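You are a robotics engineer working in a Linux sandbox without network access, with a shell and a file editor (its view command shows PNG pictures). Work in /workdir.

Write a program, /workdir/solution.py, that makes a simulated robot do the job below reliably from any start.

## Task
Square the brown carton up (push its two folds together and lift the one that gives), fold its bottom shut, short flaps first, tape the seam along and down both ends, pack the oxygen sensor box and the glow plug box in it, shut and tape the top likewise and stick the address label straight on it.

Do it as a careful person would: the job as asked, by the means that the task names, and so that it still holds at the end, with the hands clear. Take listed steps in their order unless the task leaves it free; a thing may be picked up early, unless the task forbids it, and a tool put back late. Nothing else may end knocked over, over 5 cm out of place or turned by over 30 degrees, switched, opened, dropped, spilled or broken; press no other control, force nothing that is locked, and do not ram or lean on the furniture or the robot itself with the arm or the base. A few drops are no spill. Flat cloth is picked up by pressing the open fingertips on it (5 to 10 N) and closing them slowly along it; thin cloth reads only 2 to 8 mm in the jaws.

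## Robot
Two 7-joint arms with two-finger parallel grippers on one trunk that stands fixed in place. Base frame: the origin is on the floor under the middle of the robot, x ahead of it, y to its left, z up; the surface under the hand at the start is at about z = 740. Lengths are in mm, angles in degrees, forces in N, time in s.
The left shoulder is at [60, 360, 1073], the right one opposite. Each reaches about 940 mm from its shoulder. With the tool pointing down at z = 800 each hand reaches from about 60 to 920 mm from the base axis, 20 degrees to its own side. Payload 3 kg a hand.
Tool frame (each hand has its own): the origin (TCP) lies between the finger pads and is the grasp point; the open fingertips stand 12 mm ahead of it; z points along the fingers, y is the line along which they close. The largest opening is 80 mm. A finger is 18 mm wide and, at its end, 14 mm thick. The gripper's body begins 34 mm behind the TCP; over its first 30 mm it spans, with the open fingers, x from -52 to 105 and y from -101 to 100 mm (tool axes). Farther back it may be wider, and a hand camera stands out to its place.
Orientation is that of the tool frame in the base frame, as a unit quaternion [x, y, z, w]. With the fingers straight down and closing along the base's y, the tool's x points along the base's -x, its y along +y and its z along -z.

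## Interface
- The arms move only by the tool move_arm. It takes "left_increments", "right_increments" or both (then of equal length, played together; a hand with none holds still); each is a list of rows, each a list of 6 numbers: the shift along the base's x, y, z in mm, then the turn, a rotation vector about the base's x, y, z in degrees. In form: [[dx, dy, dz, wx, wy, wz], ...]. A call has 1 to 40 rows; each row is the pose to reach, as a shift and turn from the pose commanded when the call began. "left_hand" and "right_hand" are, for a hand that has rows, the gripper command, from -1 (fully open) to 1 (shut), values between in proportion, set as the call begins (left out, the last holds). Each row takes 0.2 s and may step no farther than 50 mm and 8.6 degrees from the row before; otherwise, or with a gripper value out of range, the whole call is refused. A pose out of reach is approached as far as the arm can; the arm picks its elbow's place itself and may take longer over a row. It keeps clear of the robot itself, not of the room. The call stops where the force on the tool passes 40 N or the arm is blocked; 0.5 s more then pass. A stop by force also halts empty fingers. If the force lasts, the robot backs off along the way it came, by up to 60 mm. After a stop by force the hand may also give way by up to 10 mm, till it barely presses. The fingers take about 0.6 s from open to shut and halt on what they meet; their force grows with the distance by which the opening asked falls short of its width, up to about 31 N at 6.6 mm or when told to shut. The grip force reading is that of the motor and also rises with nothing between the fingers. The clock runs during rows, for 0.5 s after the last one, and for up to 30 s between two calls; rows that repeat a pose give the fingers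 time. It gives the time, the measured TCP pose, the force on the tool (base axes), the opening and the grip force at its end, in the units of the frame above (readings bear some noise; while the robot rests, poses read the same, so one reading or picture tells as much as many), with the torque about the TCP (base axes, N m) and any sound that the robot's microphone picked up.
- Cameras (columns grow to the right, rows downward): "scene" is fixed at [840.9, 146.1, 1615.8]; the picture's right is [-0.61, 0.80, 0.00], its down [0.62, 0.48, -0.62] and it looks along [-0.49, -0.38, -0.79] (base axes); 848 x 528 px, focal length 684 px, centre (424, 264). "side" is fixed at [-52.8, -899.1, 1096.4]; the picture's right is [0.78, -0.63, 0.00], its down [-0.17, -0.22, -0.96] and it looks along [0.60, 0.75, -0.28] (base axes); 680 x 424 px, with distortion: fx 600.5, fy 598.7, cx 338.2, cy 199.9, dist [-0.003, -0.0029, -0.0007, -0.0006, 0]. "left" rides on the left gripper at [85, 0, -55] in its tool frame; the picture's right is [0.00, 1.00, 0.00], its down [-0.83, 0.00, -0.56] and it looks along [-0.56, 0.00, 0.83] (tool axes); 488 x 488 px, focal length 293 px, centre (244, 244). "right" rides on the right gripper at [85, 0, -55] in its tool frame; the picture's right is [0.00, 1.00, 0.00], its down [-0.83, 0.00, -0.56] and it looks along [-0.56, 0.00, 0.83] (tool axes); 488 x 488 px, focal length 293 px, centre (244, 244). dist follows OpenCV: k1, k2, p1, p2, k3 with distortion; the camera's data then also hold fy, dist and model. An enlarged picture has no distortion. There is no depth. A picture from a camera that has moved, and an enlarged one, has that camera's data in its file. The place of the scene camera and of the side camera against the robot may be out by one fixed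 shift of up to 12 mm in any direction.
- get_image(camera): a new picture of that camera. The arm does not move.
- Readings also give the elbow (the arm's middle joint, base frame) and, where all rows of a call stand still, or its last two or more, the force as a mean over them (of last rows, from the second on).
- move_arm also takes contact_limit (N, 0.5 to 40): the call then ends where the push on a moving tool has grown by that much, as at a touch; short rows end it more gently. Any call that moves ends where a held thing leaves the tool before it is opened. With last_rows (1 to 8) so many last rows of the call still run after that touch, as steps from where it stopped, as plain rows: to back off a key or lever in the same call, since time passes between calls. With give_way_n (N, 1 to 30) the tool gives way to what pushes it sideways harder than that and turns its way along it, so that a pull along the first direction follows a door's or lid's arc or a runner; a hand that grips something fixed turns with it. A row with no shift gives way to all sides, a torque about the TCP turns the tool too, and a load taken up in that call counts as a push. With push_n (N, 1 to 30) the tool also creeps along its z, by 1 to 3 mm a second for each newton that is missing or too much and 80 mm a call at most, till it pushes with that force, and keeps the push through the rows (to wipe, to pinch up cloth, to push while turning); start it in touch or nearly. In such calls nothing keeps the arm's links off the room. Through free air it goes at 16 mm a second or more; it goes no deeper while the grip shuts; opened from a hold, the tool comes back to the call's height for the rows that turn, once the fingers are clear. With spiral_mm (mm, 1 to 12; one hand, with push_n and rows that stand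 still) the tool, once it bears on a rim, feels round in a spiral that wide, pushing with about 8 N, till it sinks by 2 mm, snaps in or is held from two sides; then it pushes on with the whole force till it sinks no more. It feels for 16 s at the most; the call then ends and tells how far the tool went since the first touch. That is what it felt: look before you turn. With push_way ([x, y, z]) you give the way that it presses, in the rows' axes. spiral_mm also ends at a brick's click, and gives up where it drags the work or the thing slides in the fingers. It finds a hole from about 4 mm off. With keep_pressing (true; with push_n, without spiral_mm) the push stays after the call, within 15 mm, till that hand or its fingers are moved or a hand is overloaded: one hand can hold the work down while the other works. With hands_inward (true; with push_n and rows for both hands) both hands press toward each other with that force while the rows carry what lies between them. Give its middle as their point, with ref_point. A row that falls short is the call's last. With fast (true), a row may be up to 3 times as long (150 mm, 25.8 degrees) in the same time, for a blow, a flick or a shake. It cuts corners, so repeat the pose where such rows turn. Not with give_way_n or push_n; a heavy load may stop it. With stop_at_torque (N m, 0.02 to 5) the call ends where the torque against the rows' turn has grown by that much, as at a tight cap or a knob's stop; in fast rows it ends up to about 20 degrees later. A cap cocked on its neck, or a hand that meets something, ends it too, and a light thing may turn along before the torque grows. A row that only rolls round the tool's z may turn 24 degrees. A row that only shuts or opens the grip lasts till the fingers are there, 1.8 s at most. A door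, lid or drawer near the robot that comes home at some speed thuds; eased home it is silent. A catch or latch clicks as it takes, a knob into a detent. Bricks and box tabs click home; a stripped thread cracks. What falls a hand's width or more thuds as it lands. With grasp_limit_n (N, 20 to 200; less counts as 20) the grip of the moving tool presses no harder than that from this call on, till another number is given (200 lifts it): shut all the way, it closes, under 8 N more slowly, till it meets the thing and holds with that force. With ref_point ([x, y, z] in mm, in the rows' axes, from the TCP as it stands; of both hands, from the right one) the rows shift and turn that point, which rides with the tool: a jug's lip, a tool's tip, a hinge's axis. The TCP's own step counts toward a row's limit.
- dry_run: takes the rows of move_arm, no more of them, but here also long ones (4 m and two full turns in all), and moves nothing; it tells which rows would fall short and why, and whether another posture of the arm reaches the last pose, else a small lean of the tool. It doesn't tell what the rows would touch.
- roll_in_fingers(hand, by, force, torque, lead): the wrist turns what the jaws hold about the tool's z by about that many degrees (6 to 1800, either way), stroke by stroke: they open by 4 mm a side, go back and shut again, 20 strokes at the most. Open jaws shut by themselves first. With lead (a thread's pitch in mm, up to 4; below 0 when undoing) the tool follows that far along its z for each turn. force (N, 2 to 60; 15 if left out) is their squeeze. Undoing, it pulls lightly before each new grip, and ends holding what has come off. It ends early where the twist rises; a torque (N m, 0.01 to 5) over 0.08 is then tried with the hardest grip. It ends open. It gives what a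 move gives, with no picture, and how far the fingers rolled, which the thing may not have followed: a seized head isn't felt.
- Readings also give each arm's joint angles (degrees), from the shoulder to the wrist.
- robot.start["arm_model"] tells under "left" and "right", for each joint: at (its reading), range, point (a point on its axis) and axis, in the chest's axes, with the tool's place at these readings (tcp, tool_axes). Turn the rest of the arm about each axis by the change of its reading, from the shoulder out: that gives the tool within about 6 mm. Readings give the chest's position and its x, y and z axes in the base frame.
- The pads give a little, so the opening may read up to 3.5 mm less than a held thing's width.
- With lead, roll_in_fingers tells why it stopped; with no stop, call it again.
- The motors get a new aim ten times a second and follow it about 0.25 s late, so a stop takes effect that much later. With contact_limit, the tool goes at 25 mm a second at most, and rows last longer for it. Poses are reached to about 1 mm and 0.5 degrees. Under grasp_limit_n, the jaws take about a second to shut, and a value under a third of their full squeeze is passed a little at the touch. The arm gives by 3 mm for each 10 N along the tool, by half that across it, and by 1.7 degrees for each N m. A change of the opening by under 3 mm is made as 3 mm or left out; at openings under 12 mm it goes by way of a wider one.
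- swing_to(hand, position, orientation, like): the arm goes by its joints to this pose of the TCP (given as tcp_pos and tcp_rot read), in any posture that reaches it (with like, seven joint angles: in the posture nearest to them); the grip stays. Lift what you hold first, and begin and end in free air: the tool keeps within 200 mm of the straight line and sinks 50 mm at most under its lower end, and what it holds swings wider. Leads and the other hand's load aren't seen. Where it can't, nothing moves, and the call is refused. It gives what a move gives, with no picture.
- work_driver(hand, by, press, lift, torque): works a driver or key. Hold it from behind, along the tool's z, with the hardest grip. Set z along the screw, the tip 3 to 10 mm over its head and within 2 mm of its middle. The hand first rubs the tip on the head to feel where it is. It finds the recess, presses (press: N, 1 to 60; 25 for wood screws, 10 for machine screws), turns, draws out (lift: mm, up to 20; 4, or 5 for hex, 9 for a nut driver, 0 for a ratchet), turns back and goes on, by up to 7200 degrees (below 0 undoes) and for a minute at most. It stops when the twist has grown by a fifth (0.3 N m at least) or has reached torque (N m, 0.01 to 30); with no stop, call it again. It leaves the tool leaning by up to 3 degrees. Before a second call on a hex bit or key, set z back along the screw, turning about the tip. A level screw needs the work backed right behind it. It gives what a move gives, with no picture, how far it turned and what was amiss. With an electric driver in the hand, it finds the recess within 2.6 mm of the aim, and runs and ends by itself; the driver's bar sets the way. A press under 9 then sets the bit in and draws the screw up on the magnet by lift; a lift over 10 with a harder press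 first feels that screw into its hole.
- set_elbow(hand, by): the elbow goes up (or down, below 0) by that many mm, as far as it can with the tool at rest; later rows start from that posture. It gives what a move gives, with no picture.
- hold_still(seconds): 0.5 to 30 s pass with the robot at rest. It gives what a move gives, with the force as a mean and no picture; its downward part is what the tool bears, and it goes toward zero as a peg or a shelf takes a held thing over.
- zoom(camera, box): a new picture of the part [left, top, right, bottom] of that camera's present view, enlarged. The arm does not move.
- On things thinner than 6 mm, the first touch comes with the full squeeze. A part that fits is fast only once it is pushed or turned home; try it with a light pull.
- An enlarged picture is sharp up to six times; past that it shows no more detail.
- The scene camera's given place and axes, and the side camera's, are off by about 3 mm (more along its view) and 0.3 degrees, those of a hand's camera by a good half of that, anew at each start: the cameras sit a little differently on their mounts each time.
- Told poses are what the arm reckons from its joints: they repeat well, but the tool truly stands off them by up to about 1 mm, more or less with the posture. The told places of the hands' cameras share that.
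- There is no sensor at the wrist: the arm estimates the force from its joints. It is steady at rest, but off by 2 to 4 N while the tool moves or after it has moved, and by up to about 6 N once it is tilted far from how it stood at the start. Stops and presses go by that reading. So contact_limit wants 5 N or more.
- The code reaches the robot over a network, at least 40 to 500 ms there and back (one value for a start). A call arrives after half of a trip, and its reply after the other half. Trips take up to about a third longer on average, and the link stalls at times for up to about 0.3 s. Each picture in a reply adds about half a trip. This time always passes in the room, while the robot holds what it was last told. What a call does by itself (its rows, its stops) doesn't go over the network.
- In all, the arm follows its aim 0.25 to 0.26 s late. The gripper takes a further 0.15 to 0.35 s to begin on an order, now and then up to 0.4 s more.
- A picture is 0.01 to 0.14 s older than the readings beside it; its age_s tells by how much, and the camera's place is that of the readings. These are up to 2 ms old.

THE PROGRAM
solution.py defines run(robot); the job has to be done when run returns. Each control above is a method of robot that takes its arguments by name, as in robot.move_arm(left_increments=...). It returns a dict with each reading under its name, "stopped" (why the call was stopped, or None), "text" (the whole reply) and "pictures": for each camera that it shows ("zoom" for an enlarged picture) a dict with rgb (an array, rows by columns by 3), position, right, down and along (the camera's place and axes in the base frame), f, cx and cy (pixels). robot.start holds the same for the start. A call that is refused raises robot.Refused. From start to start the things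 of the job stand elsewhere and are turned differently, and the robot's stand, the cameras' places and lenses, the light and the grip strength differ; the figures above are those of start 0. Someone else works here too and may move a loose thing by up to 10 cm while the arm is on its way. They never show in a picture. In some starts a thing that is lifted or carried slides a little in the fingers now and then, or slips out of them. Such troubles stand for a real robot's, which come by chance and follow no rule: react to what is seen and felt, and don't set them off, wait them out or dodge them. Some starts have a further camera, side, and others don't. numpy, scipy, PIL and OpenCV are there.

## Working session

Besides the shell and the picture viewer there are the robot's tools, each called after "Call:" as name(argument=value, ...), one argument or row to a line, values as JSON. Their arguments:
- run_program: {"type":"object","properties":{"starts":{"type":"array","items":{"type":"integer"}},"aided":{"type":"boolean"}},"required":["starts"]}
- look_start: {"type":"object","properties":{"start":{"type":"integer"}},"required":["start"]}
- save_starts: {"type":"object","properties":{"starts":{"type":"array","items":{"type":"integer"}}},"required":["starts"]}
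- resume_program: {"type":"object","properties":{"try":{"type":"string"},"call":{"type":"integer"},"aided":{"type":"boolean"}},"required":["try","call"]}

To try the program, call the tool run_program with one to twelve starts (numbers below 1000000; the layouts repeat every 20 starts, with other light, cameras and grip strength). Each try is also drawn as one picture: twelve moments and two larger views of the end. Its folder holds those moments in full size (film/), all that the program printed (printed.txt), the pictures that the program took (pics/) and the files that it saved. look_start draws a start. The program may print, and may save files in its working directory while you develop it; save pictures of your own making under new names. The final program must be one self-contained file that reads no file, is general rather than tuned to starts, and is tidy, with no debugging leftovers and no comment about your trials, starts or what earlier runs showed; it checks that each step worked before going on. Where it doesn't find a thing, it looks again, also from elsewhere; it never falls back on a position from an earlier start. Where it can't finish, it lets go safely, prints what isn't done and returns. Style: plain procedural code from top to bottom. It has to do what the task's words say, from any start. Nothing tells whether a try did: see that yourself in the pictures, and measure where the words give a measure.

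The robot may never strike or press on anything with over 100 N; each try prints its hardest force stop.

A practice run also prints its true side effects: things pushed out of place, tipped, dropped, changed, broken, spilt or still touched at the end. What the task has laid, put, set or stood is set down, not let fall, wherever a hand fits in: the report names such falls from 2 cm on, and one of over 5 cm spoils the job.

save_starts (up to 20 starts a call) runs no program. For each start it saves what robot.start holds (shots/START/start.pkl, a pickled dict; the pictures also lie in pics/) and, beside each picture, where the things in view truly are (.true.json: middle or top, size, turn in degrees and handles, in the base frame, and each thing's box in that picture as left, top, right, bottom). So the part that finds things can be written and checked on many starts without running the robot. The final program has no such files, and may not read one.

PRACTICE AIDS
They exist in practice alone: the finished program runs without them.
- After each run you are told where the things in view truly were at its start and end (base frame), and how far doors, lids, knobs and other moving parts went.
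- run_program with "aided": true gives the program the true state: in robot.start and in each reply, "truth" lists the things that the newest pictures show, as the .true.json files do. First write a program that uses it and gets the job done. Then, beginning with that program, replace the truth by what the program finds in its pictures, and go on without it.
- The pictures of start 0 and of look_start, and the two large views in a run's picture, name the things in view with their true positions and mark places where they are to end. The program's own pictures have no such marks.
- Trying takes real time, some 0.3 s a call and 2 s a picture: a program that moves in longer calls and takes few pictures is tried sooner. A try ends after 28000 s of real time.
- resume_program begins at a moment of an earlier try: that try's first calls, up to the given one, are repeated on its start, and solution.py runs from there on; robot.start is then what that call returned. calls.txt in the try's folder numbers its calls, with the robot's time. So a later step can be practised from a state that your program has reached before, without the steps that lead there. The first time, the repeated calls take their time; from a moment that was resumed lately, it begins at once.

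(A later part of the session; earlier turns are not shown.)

Call:
run_program(
  starts=[5],
  aided=true,
)

```text
start 5: the program ran to its end; ended at 30 s after 30 calls; force stops 0; side effects: none; picture: runs/047_start5/film.png
truly, at the start (base frame, mm): brown carton middle [447.0, -182.0, 742.0], turned -97.0 degrees; oxygen sensor box middle [285.0, 34.0, 760.0], turned 179.0 degrees; brown carton inside top [402.0, -176.0, 828.0], turned -97.0 degrees; glow plug box middle [319.0, 108.0, 757.0], turned -166.0 degrees; address label middle [485.0, 40.0, 815.0], turned -90.0 degrees; label feeder middle [511.0, 40.0, 777.0], turned -90.0 degrees; brown carton back top flap middle [519.0, -362.0, 752.0], turned to 0.0 degrees (shut 90.0, open 0.0); brown carton back wall middle [425.0, -350.0, 752.0], turned to 178.0 degrees (shut 90.0, open 0.0); brown carton right top flap middle [510.0, -396.0, 745.0], turned to -0.0 degrees (shut 90.0, open 0.0); brown carton right wall middle [421.0, -385.0, 745.0], turned to 2.0 degrees (shut 90.0, open 0.0); brown carton back bottom flap middle [332.0, -338.0, 752.0], turned to 0.0 degrees (shut 90.0, open 0.0); leaflet middle [769.0, -300.0, 873.0], turned -90.0 degrees; brown carton front top flap middle [540.0, -193.0, 742.0], turned to 0.0 degrees (shut 90.0, open 0.0); brown carton right bottom flap middle [332.0, -374.0, 745.0], turned to -0.0 degrees (shut 90.0, open 0.0); brown carton left top flap middle [540.0, -158.0, 749.0], turned to 0.0 degrees (shut 90.0, open 0.0); brown carton left wall middle [451.0, -147.0, 749.0], turned to 2.0 degrees (shut 90.0, open 0.0)
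truly, at the end (base frame, mm): brown carton middle [447.0, -182.0, 742.0], turned -97.0 degrees; oxygen sensor box middle [285.0, 34.0, 760.0], turned 179.0 degrees; brown carton inside top [402.0, -176.0, 828.0], turned -97.0 degrees; glow plug box middle [319.0, 108.0, 757.0], turned -166.0 degrees; address label middle [485.0, 40.0, 815.0], turned -90.0 degrees
truly, parts that move: brown carton back top flap turns from 90 (shut) to 0 (open) degrees: 0 at the start, 0 to 0 on the way, 0 at the end; brown carton back wall turns from 90 (shut) to 0 (open) degrees: 178 at the start, 178 to 178 on the way, 178 at the end; brown carton right top flap turns from 90 (shut) to 0 (open) degrees: -0 at the start, -0 to -0 on the way, -0 at the end; brown carton right wall turns from 90 (shut) to 0 (open) degrees: 2 at the start, 2 to 2 on the way, 2 at the end; brown carton back bottom flap turns from 90 (shut) to 0 (open) degrees: 0 at the start, 0 to 0 on the way, 0 at the end; brown carton front top flap turns from 90 (shut) to 0 (open) degrees: 0 at the start, 0 to 0 on the way, 0 at the end; brown carton right bottom flap turns from 90 (shut) to 0 (open) degrees: -0 at the start, -0 to -0 on the way, -0 at the end; brown carton left top flap turns from 90 (shut) to 0 (open) degrees: 0 at the start, 0 to 0 on the way, 0 at the end
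FAILED 0 find the things Trouble('could not find: tape gun, oxygen sensor box, glow plug box')
```

```bash
cd /workdir; d=$(ls -d runs/* | tail -1); cut -c1-220 $d/log.txt | head -90
```

```text
STEP 0 find the things call 0 t 0.0
  rehearse n1 best 0.3
  #1 swing L[ 400.   20. 1220.] F[-0. -1.  1.] o80 R[ 499. -345. 1072.] F[ 0. -0.  0.] o80  bbf=0 btf=0 bw=178 fbf=0 ftf=0 ltf=0 lw=2 rbf=-0 rtf=-0 rw=2
  #2 swing L[ 400.   20. 1220.] F[-2. -0.  0.] o80 R[ 399. -460. 1220.] F[ 1.  1. -0.] o80  bbf=0 btf=0 bw=178 fbf=0 ftf=0 ltf=0 lw=2 rbf=-0 rtf=-0 rw=2
  #3 move_ L[ 401.   20. 1220.] F[-2.  0.  1.] o80 R[ 400. -460. 1219.] F[ 2.  0. -2.] o80  bbf=0 btf=0 bw=178 fbf=0 ftf=0 ltf=0 lw=2 rbf=-0 rtf=-0 rw=2
  rehearse n1 best 0.3
  #6 swing L[ 540.   20. 1220.] F[-3. -2. -0.] o80 R[ 400. -460. 1219.] F[ 2.  1. -1.] o80  bbf=0 btf=0 bw=178 fbf=0 ftf=0 ltf=0 lw=2 rbf=-0 rtf=-0 rw=2
  #7 swing L[ 540.   20. 1220.] F[-1. -2.  0.] o80 R[ 541. -460. 1220.] F[-0. -0.  0.] o80  bbf=0 btf=0 bw=178 fbf=0 ftf=0 ltf=0 lw=2 rbf=-0 rtf=-0 rw=2
  #8 move_ L[ 540.   20. 1220.] F[-1. -2.  0.] o80 R[ 540. -460. 1220.] F[ 0.  1. -0.] o80  bbf=0 btf=0 bw=178 fbf=0 ftf=0 ltf=0 lw=2 rbf=-0 rtf=-0 rw=2
  fit [ 354.3 -540.   120. ] q0.44 0.3s
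  fit [ 357.2 -520.7  131.8] q0.35 0.3s
  fit [ 800.6 -447.4  253.5] q0.56 0.4s
  fit [ 771. -300.    0.] q0.78 0.4s
  rehearse n1 best 0.3
  #11 swing L[ 360.   80. 1220.] F[-1. -2.  0.] o80 R[ 539. -460. 1220.] F[0. 0. 0.] o80  bbf=0 btf=0 bw=178 fbf=0 ftf=0 ltf=0 lw=2 rbf=-0 rtf=-0 rw=2
  #12 swing L[ 360.   80. 1220.] F[-2. -2.  0.] o80 R[ 360. -521. 1220.] F[2. 1. 0.] o80  bbf=0 btf=0 bw=178 fbf=0 ftf=0 ltf=0 lw=2 rbf=-0 rtf=-0 rw=2
  #13 move_ L[ 360.   80. 1221.] F[-3. -1. -0.] o80 R[ 360. -520. 1219.] F[1. 0. 0.] o80  bbf=0 btf=0 bw=178 fbf=0 ftf=0 ltf=0 lw=2 rbf=-0 rtf=-0 rw=2
  rehearse n1 best 0.3
  #16 swing L[ 500.   80. 1221.] F[-3. -2.  1.] o80 R[ 360. -520. 1220.] F[ 0. -1. -0.] o80  bbf=0 btf=0 bw=178 fbf=0 ftf=0 ltf=0 lw=2 rbf=-0 rtf=-0 rw=2
  #17 swing L[ 500.   80. 1220.] F[-2. -1.  1.] o80 R[ 499. -520. 1220.] F[1. 0. 1.] o80  bbf=0 btf=0 bw=178 fbf=0 ftf=0 ltf=0 lw=2 rbf=-0 rtf=-0 rw=2
  #18 move_ L[ 500.   80. 1219.] F[-1. -0.  2.] o80 R[ 500. -520. 1221.] F[ 1. -1.  0.] o80  bbf=0 btf=0 bw=178 fbf=0 ftf=0 ltf=0 lw=2 rbf=-0 rtf=-0 rw=2
  rehearse n1 best 0.3
  #21 swing L[ 320.  140. 1220.] F[ 0. -1.  0.] o80 R[ 500. -520. 1220.] F[0. 1. 1.] o80  bbf=0 btf=0 bw=178 fbf=0 ftf=0 ltf=0 lw=2 rbf=-0 rtf=-0 rw=2
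  #22 swing L[ 320.  140. 1220.] F[ 0. -1. -1.] o80 R[ 319. -582. 1220.] F[ 2. -0. -1.] o80  bbf=0 btf=0 bw=178 fbf=0 ftf=0 ltf=0 lw=2 rbf=-0 rtf=-0 rw=2
  #23 move_ L[ 320.  140. 1220.] F[ 1. -2. -0.] o80 R[ 320. -579. 1220.] F[ 0. -2. -1.] o80  bbf=0 btf=0 bw=178 fbf=0 ftf=0 ltf=0 lw=2 rbf=-0 rtf=-0 rw=2
  rehearse n1 best 0.3
  #26 swing L[ 460.  140. 1220.] F[-1. -1.  1.] o80 R[ 320. -580. 1220.] F[-1. -1. -1.] o80  bbf=0 btf=0 bw=178 fbf=0 ftf=0 ltf=0 lw=2 rbf=-0 rtf=-0 rw=2
  #27 swing L[ 460.  141. 1220.] F[ 0. -1. -0.] o80 R[ 460. -580. 1220.] F[ 1. -0. -1.] o80  bbf=0 btf=0 bw=178 fbf=0 ftf=0 ltf=0 lw=2 rbf=-0 rtf=-0 rw=2
  #28 move_ L[ 460.  140. 1220.] F[-0. -1. -0.] o80 R[ 460. -580. 1220.] F[0. 0. 0.] o80  bbf=0 btf=0 bw=178 fbf=0 ftf=0 ltf=0 lw=2 rbf=-0 rtf=-0 rw=2
  fit [319.6 108.8  16. ] q0.17 0.2s
  fit [316.1 115.3  14.2] q0.23 0.3s
FAILED 0 find the things Trouble('could not find: tape gun, oxygen sensor box, glow plug box')
Traceback (most recent call last):
  File "solution.py", line 1133, in run
    (attempt(step) if RETRY else step())
                                 ~~~~^^
  File "solution.py", line 936, in first_look
    views = survey()
  File "solution.py", line 1111, in f
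    t = time.process_time(); r = inner(*a, **k); after(r, time.process_time() - t, *a); return r
                                 ~~~~~^^^^^^^^^
  File "solution.py", line 856, in survey
    raise Trouble('could not find: ' + ', '.join(missing))
<run_path>.Trouble: could not find: tape gun, oxygen sensor box, glow plug box
```

```bash
cd /workdir; ls; wc -l src/*.py dev/harness.py tools/*.py
```

```text
__pycache__
dev
out
pics
runs
shots
solution.py
src
start0
tools
  151 src/1_core.py
  220 src/2_arms.py
  217 src/3_strokes.py
  300 src/4_vision.py
  187 src/5_steps.py
   60 dev/harness.py
   13 tools/build.py
   21 tools/draw.py
   19 tools/kin.py
   28 tools/layouts.py
   10 tools/off.py
   26 tools/rect.py
   13 tools/tile.py
   10 tools/truth_summary.py
 1275 total
```

```bash
cd /workdir; cat src/1_core.py src/2_arms.py
```

```text
"""Erect, tape, pack, shut and label a carton with two arms.

Poses are 4 x 4 matrices in the base frame (mm). Each two-handed stroke is laid out in the
carton's own frame; a model of the arms then picks the place on the table where it fits.
"""
import itertools

import cv2
import numpy as np
from scipy.spatial.transform import Rotation

X, Y, Z = np.eye(3)
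HANDS = ('left', 'right')
SIDE = {'left': 1, 'right': -1}
TABLE = 740.0

bot = {}      # the robot, its last reply, the poses commanded and the sounds heard
world = {}    # where things were last seen


class Trouble(Exception):
    """A step did not go as it should."""


# ------------------------------------------------------------------ geometry
def sin(degrees):
    return np.sin(np.radians(degrees))


def cos(degrees):
    return np.cos(np.radians(degrees))


def unit(v):
    return np.asarray(v, float) / np.linalg.norm(v)


def shift(v):
    T = np.eye(4)
    T[:3, 3] = v
    return T


def turn(axis, degrees):
    T = np.eye(4)
    T[:3, :3] = Rotation.from_rotvec(np.radians(degrees) * np.asarray(axis, float)).as_matrix()
    return T


def place(x, y, azimuth, height=0.0):
    return shift((x, y, TABLE + height)) @ turn(Z, azimuth)


def tool(at, fingers, camera):
    """The tool pose at a point, with the fingers one way and the camera's side toward another."""
    T = shift(at)
    T[:3, 2] = unit(fingers)
    T[:3, 1] = unit(np.cross(fingers, camera))
    T[:3, 0] = np.cross(T[:3, 1], T[:3, 2])
    return T


def raised(T, by):
    return shift(Z * by) @ T


def azimuth(T):
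    return np.degrees(np.arctan2(T[..., 1, 0], T[..., 0, 0]))


def apply(T, points):
    return points @ np.swapaxes(T[..., :3, :3], -1, -2) + T[..., None, :3, 3]


def twist(a, b):
    """The turn from pose a to pose b, as a rotation vector in degrees."""
    return np.degrees(Rotation.from_matrix(b[..., :3, :3] @ np.swapaxes(a[..., :3, :3], -1, -2)).as_rotvec())


def blend(a, b, part):
    T = np.array(a)
    T[..., :3, :3] = Rotation.from_rotvec(np.radians(twist(a, b)) * part).as_matrix() @ a[..., :3, :3]
    T[..., :3, 3] += (b[..., :3, 3] - a[..., :3, 3]) * part
    return T


def filled(path, step, swivel):
    """The path with poses put in between; each of its entries is a stack of poses."""
    rows = [path[0]]
    for a, b in zip(path, path[1:]):
        way = np.linalg.norm(b[..., :3, 3] - a[..., :3, 3], axis=-1).max()
        count = int(np.ceil(max(1, way / step, np.linalg.norm(twist(a, b), axis=-1).max() / swivel)))
        rows += [blend(a, b, k / count) for k in range(1, count + 1)]
    return rows


# ------------------------------------------------------------------ moving
def call(control, **arguments):
    reply = getattr(bot['robot'], control)(**arguments)
    if 'left_tcp_pos' in reply:
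        bot['reply'] = reply
    for line in reply.get('text', '').splitlines():
        if line.startswith('heard:'):
            bot['heard'] += line[6:].replace(',', ' ').split()
    return reply


def reading(hand, name):
    return np.array(bot['reply'][hand + '_' + name], float)


def measured(hand):
    T = shift(reading(hand, 'tcp_pos'))
    T[:3, :3] = Rotation.from_quat(reading(hand, 'tcp_rot')).as_matrix()
    return T


def move(paths, speed=50.0, swivel=25.0, opening=None, **options):
    """Take the hands through their poses together, at no more than speed mm/s and swivel degrees/s."""
    hands = list(paths)
    keys = np.stack([[bot[h], *np.reshape(paths[h], (-1, 4, 4))] for h in hands], axis=1)
    rows = filled(keys, speed / 5, swivel / 5)[1:]
    size = min(40, int(850 / swivel))
    for first in range(0, len(rows), size):
        part = np.array(rows[first:first + size])
        for i, h in enumerate(hands):
            options[h + '_increments'] = np.hstack([part[:, i, :3, 3] - bot[h][:3, 3], twist(bot[h], part[:, i])]).round(3).tolist()
            if opening is not None:
                options[h + '_hand'] = 1 - opening / 40
        reply = call('move_arm', **options)
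        short = 'out of reach' in reply['text']
        for i, h in enumerate(hands):
            bot[h] = measured(h) if reply['stopped'] or short or 'push_n' in options else part[-1, i]
        if reply['stopped'] and 'as much as was asked' in reply['stopped']:
            return True
        if reply['stopped'] or short:
            raise Trouble(reply['stopped'] or 'a pose was out of reach')
    return False


def stroke(frame, paths, rows=slice(None), **options):
    """Play some of the poses of a stroke that is laid out in a frame."""
    return move({h: frame @ np.array(p)[rows] for h, p in paths.items()}, **options)


def nudge(hands, way, **options):
    return move({h: shift(way) @ bot[h] for h in hands}, **options)


def jaws(hands, opening, **options):
    move({h: [bot[h]] * 4 for h in hands}, opening=opening, **options)


# ------------------------------------------------------------------ a model of the arms
# Balls (x, y, z, radius) that cover a hand in its tool frame; the first four are its fingers.
HAND = np.array([(0, y, z, r) for y, z, r in ((-27, 2, 10), (27, 2, 10), (-33, -20, 12), (33, -20, 12))]
                + [(0, y, -52, 18) for y in range(-84, 85, 24)] + [(0, y, -76, 25) for y in range(-76, 77, 38)]
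                + [(-39, 0, -60, 15), (-39, 0, -72, 15), (100, 0, -67, 19), (65, 0, -80, 14), (0, 0, -135, 48),
                   (15, 68, -132, 27), (15, -68, -132, 27), (0, 0, -195, 52), (0, 0, -235, 54)], float)
NO_LOAD = np.zeros((0, 4))
USUAL_JOINTS = np.array([0, 0, 0, 120, 0, 60, -45.0])
REST = np.array([-20, -20, 0, 120, 0, 80, -20.0])


def load_arms(start):
    chest, axes = np.array(start['chest position']), np.array(start['chest axes']).T
    for h in HANDS:
        model = start['arm_model'][h]
        axis = np.array([unit(axes @ a) for a in model['axis']])
        tip = shift(chest + axes @ model['tcp'])
        tip[:3, :3] = Rotation.from_matrix(axes @ np.array(model['tool_axes']).T).as_matrix()
        bot[h, 'arm'] = dict(at=np.array(model['at']), range=np.array(model['range']).T, axis=axis, tip=tip,
                             point=np.array(model['point']) @ axes.T + chest, cross=np.array([np.cross(np.eye(3), a) for a in axis]))


def forward(hand, joints):
    """Tool poses, joint points and joint axes for rows of joint angles."""
    arm = bot[hand, 'arm']
    angle = (joints - arm['at'])[..., None, None]
    turns = np.eye(3) + sin(angle) * arm['cross'] + (1 - cos(angle)) * (arm['cross'] @ arm['cross'])
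    T = np.tile(np.eye(4), (len(joints), 1, 1))
    points, axes = np.zeros((2, len(joints), 7, 3))
    for i in range(7):
        points[:, i], axes[:, i] = T[:, :3, :3] @ arm['point'][i] + T[:, :3, 3], T[:, :3, :3] @ arm['axis'][i]
        T[:, :3, :3] = T[:, :3, :3] @ turns[:, i]
        T[:, :3, 3] = points[:, i] - T[:, :3, :3] @ arm['point'][i]
    return T @ arm['tip'], points, axes


def inverse(hand, joints, goals, rounds):
    """The least joint motion toward the goals, and by how many mm they are still missed."""
    for i in range(rounds + 1):
        T, points, axes = forward(hand, joints)
        M = goals[:, :3, :3] @ np.swapaxes(T[:, :3, :3], 1, 2)
        spin = (M - np.swapaxes(M, 1, 2))[:, [2, 0, 1], [1, 2, 0]] / 2
        size = np.linalg.norm(spin, axis=1) + 1e-9
        spin *= (np.arctan2(size, (np.trace(M, axis1=1, axis2=2) - 1) / 2) / size)[:, None]
        error = np.hstack([(goals[:, :3, 3] - T[:, :3, 3]) / 1000, spin])
        if i == rounds:
            return joints, np.linalg.norm(error * [1000, 1000, 1000, 200, 200, 200], axis=1)
        J = np.concatenate([np.cross(axes, T[:, None, :3, 3] - points) / 1000, axes], axis=2)
        change = np.degrees(J @ np.linalg.solve(np.swapaxes(J, 1, 2) @ J + 1e-5 * np.eye(6), error[..., None]))[..., 0]
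        change *= np.minimum(1, 30 / (np.abs(change).max(axis=1, keepdims=True) + 1e-9))
        joints = np.clip(joints + change, *bot[hand, 'arm']['range'])


def balls(hand, joints, load=NO_LOAD):
    """Balls that cover hand, load and arm (the six last are its fixed stand), for joint angles of any shape."""
    T, P, A = forward(hand, joints.reshape(-1, 7))
    ahead = A[:, 4] * np.sign(np.sum(A[:, 4] * (P[:, 4] - P[:, 3]), axis=1, keepdims=True))
    links = [(P[:, 4] - ahead * d + A[:, 5] * s, r) for d, s, r in
             ((0, 0, 58), (0, 70, 58), (65, 90, 34), (120, 82, 32), (175, 50, 48), (230, 0, 60), (310, 0, 60))]
    links += [(P[:, 3] + A[:, 3] * s, 62) for s in (-55, 55)] + [(P[:, 0] + (P[:, 2] - P[:, 0]) * t, 62) for t in (0.85, 0.6)]
    links += [(P[:, 0] + (P[:, 2] - P[:, 0]) * 0.35, 62)] + [(P[:, 1] + A[:, 1] * s, 62) for s in (-70, 70)]
    links += [(P[:, 0] - Z * d, 75) for d in (0, 100, 200)]
    held = np.vstack([HAND, load])
    middles = np.concatenate([apply(T, held[:, :3]), np.stack([c for c, r in links], axis=1)], axis=1)
    radii = np.r_[held[:, 3], [r for c, r in links]]
    return middles.reshape(*joints.shape[:-1], -1, 3), radii


def gap(a, b):
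    """The least distance between two sets of balls."""
    square = (a[0] ** 2).sum(-1)[..., :, None] + (b[0] ** 2).sum(-1)[..., None, :] - 2 * a[0] @ np.swapaxes(b[0], -1, -2)
    return (np.sqrt(np.maximum(square, 0)) - a[1][:, None] - b[1]).min(axis=(-1, -2))


def clearance(middles, radii, ignore=()):
    """The least distance of balls from the things that stand on the table."""
    least = np.full(middles.shape[:-2], 1000.0)
    for name, blocks in world['blocks'].items():
        for T, half in blocks if name not in ignore else ():
            out = np.abs((middles - T[:3, 3]) @ T[:3, :3]) - half
            distance = np.linalg.norm(np.maximum(out, 0), axis=-1) + np.minimum(out.max(axis=-1), 0)
            least = np.minimum(least, (distance - radii).min(axis=-1))
    return least


def lack(have, want):
    """A cost that is nil where there is as much room as wanted, and 10 where there is none."""
    return 10 * (np.maximum(want - have, 0) / want) ** 2


def other(hand):
    return HANDS[1 - HANDS.index(hand)]


def arm_now(hand):
    return balls(hand, reading(hand, 'joint angles'), bot[hand, 'load'])


def follow(hand, rows, seeds, ignore=('carton',), load=NO_LOAD, beside=None):
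    """For each column of rows of tool poses: the cost of the best posture that follows it, and its joint angles."""
    count = rows.shape[1]
    spread = np.random.default_rng(0).uniform(-1, 1, (seeds, 7)) * [50, 20, 50, 20, 110, 30, 0]
    spread[:2] = 0
    spread[:, 6] = np.resize([-75, 75], seeds)
    joints = np.tile(USUAL_JOINTS + spread, (count, 1))
    joints[:, 0] += np.repeat(np.degrees(np.arctan2(360 - rows[0, :, 1, 3] * SIDE[hand], rows[0, :, 0, 3])), seeds)
    goals = np.repeat(rows, seeds, axis=1)
    joints, miss = inverse(hand, joints, goals[0], 18)
    track = [joints]
    for goal in goals[1:]:
        joints, missed = inverse(hand, joints, goal, 3)
        miss = np.maximum(miss, missed)
        track.append(joints)
    track = np.array(track)
    low, high = bot[hand, 'arm']['range']
    cost = 10 * np.maximum(miss - 1, 0) + lack(np.minimum(track - low, high - track).min(axis=(0, 2)), 10)
    cost += np.maximum(np.abs(np.diff(track, axis=0, prepend=track[:1])).max(axis=(0, 2)) - 25, 0) / 2
    cost += np.abs(track[..., [0, 2]]).max(axis=(0, 2)) / 100
    alive = cost < 100
    if alive.any():
        middles, radii = balls(hand, track[:, alive], load)
        moving = middles[..., :-6, :], radii[:-6]
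        stand = arm_now(other(hand))
        cost[alive] += lack(clearance(*moving, ignore).min(axis=0), 15)
        cost[alive] += lack((middles[..., 4:len(HAND), 2] - radii[4:len(HAND)]).min(axis=(0, 2)) - TABLE, 15)
        cost[alive] += lack((middles[..., -17:-8, 2] - radii[-17:-8]).min(axis=(0, 2)) - TABLE, 50)
        cost[alive] += lack(gap(moving, (stand[0][-6:], stand[1][-6:])).min(axis=0), 30)
        cost[alive] += lack(gap((middles[..., :-15, :], radii[:-15]), (middles[..., -6:, :], radii[-6:])).min(axis=0), 30)
        if beside is not None:
            cost[alive] += lack(gap(moving, (np.repeat(beside[0], seeds, axis=1)[:, alive], beside[1])).min(axis=0) + 5, 20)
    best = np.arange(count) * seeds + cost.reshape(count, seeds).argmin(axis=1)
    return cost[best], track[:, best]


def rehearse(paths, seeds=4, loads={}, **options):
    """The cost of playing paths together, and the joint angles. A path's entries are poses or stacks of alternatives."""
    hands = list(paths)
    keys = np.concatenate([np.reshape(paths[h], (len(paths[h]), -1, 4, 4)) for h in hands], axis=1)
    rows = np.split(np.array(filled(keys, 70, 16)), len(hands), axis=1)
    total, tracks, beside = 0, {}, None
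    for h, own in zip(hands, rows):
        cost, tracks[h] = follow(h, own, seeds, load=loads.get(h, NO_LOAD), beside=beside, **options)
        total = total + cost
        beside = balls(h, tracks[h], loads.get(h, NO_LOAD))
    return total, tracks


def at(frames, paths):
    """A stroke put into each of several frames."""
    return {h: np.asarray(frames) @ np.array(p)[:, None] for h, p in paths.items()}


def easiest(options, lay_out, **how):
    """The one of several options whose stroke the arms play most easily."""
    strokes = [lay_out(option) for option in options]
    cost = rehearse({h: np.stack([s[h] for s in strokes], axis=1) for h in strokes[0]}, **how)[0]
    return options[int(cost.argmin())]


# ------------------------------------------------------------------ going from one stroke to the next
def swing(hand, joints):
    T = forward(hand, joints[None])[0][0]
    reply = call('swing_to', hand=hand, position=T[:3, 3].tolist(), like=joints.tolist(),
                 orientation=Rotation.from_matrix(T[:3, :3]).as_quat().tolist())
    bot[hand] = measured(hand)
    if reply['stopped']:
        raise Trouble(reply['stopped'])


def room_on_way(legs):
    """The least room that swings by the joints, one after the other, leave to the things and the other arm."""
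    now = {h: reading(h, 'joint angles') for h in HANDS}
    least = []
    for hand, joints in legs:
        middles, radii = balls(hand, np.linspace(now[hand], joints, 20), bot[hand, 'load'])
        moving = middles[:, :-6], radii[:-6]
        room = np.minimum(clearance(*moving), gap(moving, balls(other(hand), now[other(hand)], bot[other(hand), 'load'])) + 20)
        least.append(np.minimum(room, (moving[0][..., 2] - moving[1]).min(axis=1) - TABLE)[1:].min())
        now[hand] = joints
    return min(least)


def travel(goals):
    """Swing the arms to postures, directly where there is room, else by way of their rest."""
    direct = [[(h, goals[h]) for h in order] for order in itertools.permutations(goals)]
    detours = [[(h, REST) for h in first] + legs
               for first in (['left'], ['right'], HANDS, HANDS[::-1]) for legs in direct]
    routes = [legs for legs in direct + detours if all(h in goals or not bot[h, 'busy'] for h, joints in legs)]
    refusal = None
    for attempt in range(4):
        legs = routes.pop(int(np.argmax([min(room_on_way(legs), 35) for legs in routes])))
        try:
            for hand, joints in legs:
                if np.abs(joints - reading(hand, 'joint angles')).max() > 1:
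                    swing(hand, joints)
            return
        except bot['robot'].Refused as error:
            refusal = error
            if not routes:
                break
    raise Trouble('no way for the arm: %s' % refusal)


def rest(*hands):
    travel({h: REST for h in hands})


def take_up(frame, paths, **how):
    """Bring the hands to the start of a stroke, in postures that can play all of it."""
    cost, tracks = rehearse(at([frame], paths), seeds=40, **how)
    if cost[0] > 60:
        raise Trouble('the arms have no room for this')
    goals = {h: track[0, 0] for h, track in tracks.items()}
    for h in HANDS:
        if h not in goals and not bot[h, 'busy'] and gap(balls(other(h), tracks[other(h)]), arm_now(h)).min() < 60:
            goals[h] = REST
    travel(goals)
    stroke(frame, paths, slice(1), speed=100)
```

```bash
cd /workdir; cat src/3_strokes.py
```

```text
# ------------------------------------------------------------------ the carton and the strokes that work it
# The carton's frame lies in the middle of its walls, x along the seam and z toward the end that is worked on.
BOARD = 3.5
LENGTH, WIDTH, FLAP = 240.0, 170.0, 86.0
HALF = np.array([LENGTH / 2 + BOARD, WIDTH / 2 + BOARD, 52.3])     # outside, when shut
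SHORT_HINGE = np.array([(LENGTH + BOARD) / 2, 0, 46.0])
LONG_HINGE = np.array([0, (WIDTH + BOARD) / 2, 50.0])
RIM = 137.0                                                       # the height of open flaps
OPEN = np.array([HALF[0], HALF[1], RIM])
TIP, PAD = 12.0, 14.0                                             # a finger's reach past the TCP and its thickness

# The tape gun's frame lies in the middle of its outline, x toward the nose and z along the roll's axle.
ROLLER, ROLLER_RADIUS = np.array([141.5, -50.5, 0]), 12.0
ROLL, ROLL_RADIUS = np.array([36.0, 9.0, 0]), 53.5
GUN_HALF_HEIGHT = 29.0
GUN = np.array([(x, -16.5, 0, 16) for x in range(-140, -20, 25)] + [(105, -35, -10, 24), (141.5, -50.5, 14, 13), (141.5, -50.5, -14, 13)]
               + [(36 + 26 * cos(a), 9 + 26 * sin(a), 0, 33) for a in range(0, 360, 60)], float)

LABEL_LENGTH, LABEL_WIDTH, FEEDER_HEIGHT = 114.0, 76.0, 75.0


def corners(low, high):
    return np.array(list(itertools.product(*zip(low, high))), float)


def paired(rows):
    """Paths for both hands from rows of (left, right) poses."""
    return dict(zip(HANDS, map(list, zip(*rows))))


def flat_press():
    """Fingertips down on the flat carton. A lying carton's frame is under the wall that stays down, x toward the left fold."""
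    return {h: [tool((80 * SIDE[h] - WIDTH / 2, 0, z + TIP), -Z, X * SIDE[h]) for z in (200, 60, 16)] for h in HANDS}


def drift(angle):
    """How far the carton is pushed to the right as it opens, which keeps its left wall off the left hand."""
    return np.interp(angle, [15, 55, 90], [0, 30, 100])


def fold_poses(angle, squeeze, press=None):
    """Fingers at the two folds of a carton opened by an angle; with press, the right hand also bears on its top."""
    block_in, block_up = 43.0, 58.0
    backstop = min(-BOARD * sin(angle), ((block_up - 1.5) * cos(angle) - BOARD) / sin(angle) - block_in)
    fold = LENGTH / 2 - drift(angle)
    left = tool((fold - backstop - squeeze + 9, 0, 2 + TIP), -Z, X)
    lean = np.interp(angle, [25, 80], [0, 35])
    out, down = np.array([-cos(lean), 0, sin(lean)]), np.array([-sin(lean), 0, -cos(lean)])
    corner = np.array([fold - LENGTH - WIDTH * cos(angle), 0, BOARD + WIDTH * sin(angle)])
    skin = BOARD * max(sin(angle - lean), sin(lean)) - squeeze
    depth = 7.4 if press is None else block_up - (BOARD - press + (block_in - skin) * sin(lean)) / cos(lean)
    return left, tool(corner + down * (depth - TIP) + out * (skin + 9), down, out)


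def squaring(angle=2):
    """Down beside the folds, squeeze, and lift the right fold until the walls stand."""
    angles = [angle] + [a for a in (5, 8, 14, 20, 30, 40, 50, 60, 70, 80, 86) if a > angle + 2]
    rows = [[raised(T, z) for T in fold_poses(angle, -7)] for z in (200, 70, 0)]
    rows += [fold_poses(a, np.interp(a, [8, 20, 40], [6, 3, 0.7])) for a in angles]
    return paired(rows + [fold_poses(90, 0.7, press=2.5)])


def overbending():
    """Board springs back, so the walls are pushed on past square and eased back."""
    there = [fold_poses(a, 1.0, press=2.5)[1] for a in (90, 97, 105, 115, 125, 135)]
    back = [fold_poses(a, -8.0, press=-1.0)[1] for a in (125, 115, 105, 97, 88)]
    return {'right': there + back + [shift((-40, 0, 60)) @ back[-1], shift((-40, 0, 160)) @ back[-1]]}


def tips_on_walls(axis, spot, camera, clear):
    """Flat fingertips on two opposite walls, or that far clear of them."""
    return [tool(spot + axis * side * (HALF @ axis + TIP + clear), -axis * side, camera) for side in (1, -1)]


def carried(start, end, lift, outline, count=6):
    """Frames from start to end that keep the lowest corner of the outline just over the table."""
    frames = [blend(start, end, part) for part in np.linspace(0, 1, count)]
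    floor = apply(start, outline)[:, 2].min()
    return [raised(T, floor + lift - apply(T, outline)[:, 2].min()) for T in frames] + [end]


def rolling(start, end, axis, spot, camera, outline):
    """Squeeze two walls between the fingertips, roll the carton from start to end in the air and let go."""
    def hold(frame, clear, up=0):
        return [raised(frame @ T, up) for T in tips_on_walls(axis, spot, camera, clear)]
    rows = [hold(start, 35, 200), hold(start, 20), hold(start, 4), hold(start, -3.5)]
    rows += [hold(frame, -3.5) for frame in carried(start, end, 12, outline)]
    return paired(rows + [hold(end, 8), hold(end, 15, 70), hold(end, 40, 220)])


def standing_up(start, end):
    """From lying on a long wall to standing bottom up."""
    lying = start @ shift(Z * HALF[1]) @ turn(X, -90)
    return rolling(lying, end @ shift(Z * RIM), X, np.array([0, -55, 10]), Z - Y, corners(-OPEN, OPEN))


def on_end(frame):
    return frame @ shift(Z * HALF[0]) @ turn(Y, 90)


def turning_on_end(start, end):
    """From standing bottom up to standing on a short wall, the open top toward the robot."""
    return rolling(start @ shift(Z * RIM), on_end(end), Y, np.array([-45, 0, 0]), Z - X, corners(-OPEN, HALF))


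def carrying(start, end, flap, offset, spread):
    """Pinch the two long flaps, carry the carton from start to end and bend the flaps outward by spread."""
    def hold(frame, up=0, out=0):
        return [frame @ tool((offset * s, flap * s * (LONG_HINGE[1] + out), RIM - 14 + up), -Z, X * s * offset) for s in (1, -1)]
    rows = [hold(start, 120), hold(start, 45), hold(start), hold(start, 10), hold(blend(start, end, 0.5), 10), hold(end, 10), hold(end)]
    return paired(rows + [hold(end, 0, spread), hold(end, 0, spread / 3), hold(end, 120, spread / 3)])


def flap_point(hinge, outward, angle, radius):
    """A point on the outer face of a flap that is folded in by an angle."""
    return hinge + (Z * cos(angle) - outward * sin(angle)) * radius + (outward * cos(angle) + Z * sin(angle)) * BOARD / 2


def short_flap_folding(camera):
    """One finger of each open hand takes a short flap far past flat, so that it springs back to flat."""
    def poses(angle, radius, up=0):
        reach = 40 + (PAD if angle <= 90 else 0)
        return [tool(flap_point(SHORT_HINGE * (s, 1, 1), X * s, angle, radius) + (reach * s, -33 * camera, TIP + up), -Z, Y * camera)
                for s in (1, -1)]
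    rows = [poses(-14, 62, 140), poses(-14, 62, 45)] + [poses(a, 62) for a in (-14, 0, 15, 30, 45, 60, 75, 90)]
    rows += [poses(a, r) for a, r in ((105, 46), (120, 42), (135, 39), (150, 38), (162, 38), (140, 40), (115, 40), (91, 40))]
    return paired(rows + [poses(91, 40, 40), poses(91, 40, 200)])


def long_flap_folding():
    def poses(angle, up=0):
        lean = np.interp(angle, [0, 90], [8, 25])
        both = []
        for s in (1, -1):
            T = tool((0, 0, 0), -Z * cos(lean) - Y * s * sin(lean), Y * s)
            face = Y * s * cos(angle) + Z * sin(angle)
            edges = apply(T, np.array([(-9, 0, TIP), (9, 0, TIP)]))
            point = flap_point(LONG_HINGE * (1, s, 1), Y * s, angle, 56) + (25 * s, 0, up)
            both.append(shift(point - edges[0] + face * max(0, (edges[0] - edges[1]) @ face)) @ T)
        return both
    rows = [poses(-32, 140), poses(-32, 55)] + [poses(a) for a in (-32, -15, 0, 15, 30, 45, 60, 75, 90, 70, 50, 30)]
    return paired(rows + [poses(10, 130)])


def gun_grip(lean=10.0, along=-45.0):
    """The tool pose in the gun's frame, with the hand leaning toward the end of the handle."""
    return shift((along, -16.5, 3)) @ turn(Y, -lean) @ tool((0, 0, 0), -Z, -X)


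def gun_load(grip):
    return np.column_stack([apply(np.linalg.inv(grip), GUN[:, :3]), GUN[:, 3]])


def gun_at(x, height, lean):
    """The gun in the carton's frame: its roller over the seam at x, the handle leaning the way it goes, toward -x."""
    return shift((x, 0, HALF[2] + height)) @ tool((0, 0, 0), -Y, X * sin(lean) - Z * cos(lean)) @ shift(-ROLLER)


def holding(x, height, y=0.0):
    """The fingertips on both long flaps, astride the seam."""
    return tool((x, y, HALF[2] + TIP + height), -Z, -X)


def taping(grip):
    """The main poses of laying the tape; the left hand holds the carton ahead of the gun, then behind it."""
    rows = [((-95, 110), (170, 100, 15)), ((-95, 0), (155, 20, 0)), ((-95, 0), (150, -50, -10)), ((-95, 0), (130, -50, -10)),
            ((-95, 0), (130, 9, -10)), ((-95, 0), (30, 9, 0)), ((-95, 30, 130), (30, 9, 0)), ((-20, 30, 220), (30, 9, 0)),
            ((80, 30, 220), (-115, 9, 55)), ((80, 0), (-115, 9, 55)), ((80, 0), (-130, -55, 55)), ((80, 0), (-165, -70, 30)),
            ((80, 110), (-175, 60, 30))]
    return paired([(holding(*hold), gun_at(*gun) @ grip) for hold, gun in rows])


def righting(lean):
    """The left hand pinches the upper flap of the carton that stands on a short wall, and tips it onto its bottom."""
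    start, end = on_end(np.eye(4)), shift((50, 0, HALF[2])) @ turn(Y, 180)
    grip = tool((-SHORT_HINGE[0], 0, -124), Z * cos(lean) - Y * sin(lean), Y)
    off = [grip @ shift((0, 0, -back)) for back in (40, 90)]
    tipping = [T @ grip for T in carried(start, end, 0, corners(-OPEN, HALF), 10)[:-1]]
    return {'left': [raised(start @ off[1], 40), start @ off[0]] + tipping + [end @ off[0], raised(end @ off[1], 60)]}


def picking(grip, hand):
    return {hand: [raised(grip, z) for z in (210, 70, 0)]}


def box_grip(size, off_middle):
    """The tool pose on a box, in a frame under its middle with x along it; the camera is toward +x."""
    return tool((-off_middle, 0, size[2] - 9), -Z, X)


def packing(size, floor, camera):
    """A box goes in across the seam; the hand with its camera only just fits between the long walls."""
    return picking(tool((0, -33 * camera, floor + size[2] - 9), -Z, Y * camera), 'left')


def pitched(point, pitch):
    return tool(point, X * cos(pitch) - Z * sin(pitch), Y)


def peeling():
    """Taking the label by the end that sticks out, in a frame at that end with x along it."""
    points = (-50, 0, 160), (-32, 0, 40), (-30, 0, 0), (2, 0, 0), (8, 0, 20), (0, 0, 45), (-30, 0, 110), (-40, 0, 170)
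    return {'left': [pitched(p, 47) for p in points]}


def labelling():
    """The free end goes down first, then the middle; the right hand holds the carton while the fingers peel off."""
    def back(pitch):
        return Z * sin(pitch) - X * cos(pitch)
    far = np.array([LABEL_LENGTH / 2, HALF[1] / 2, HALF[2]])
    rows = [pitched(far + back(rest) * 76 + back(pitch) * 33 + Z * up, pitch) for pitch, rest, up in
            ((47, 57, 120), (47, 57, 25), (47, 50, -1), (50, 35, -1), (55, 20, -1), (62, 0, 1))]
    rows += [shift(way) @ rows[-1] for way in ((-12, 0, -6), (-45, 0, -6), (-55, 0, 110))]
    steady = [tool((95, -62, HALF[2] + TIP + up), -Z, -Y) for up in [130, 20] + [-2] * 6 + [130]]
    return {'left': rows, 'right': steady}
```

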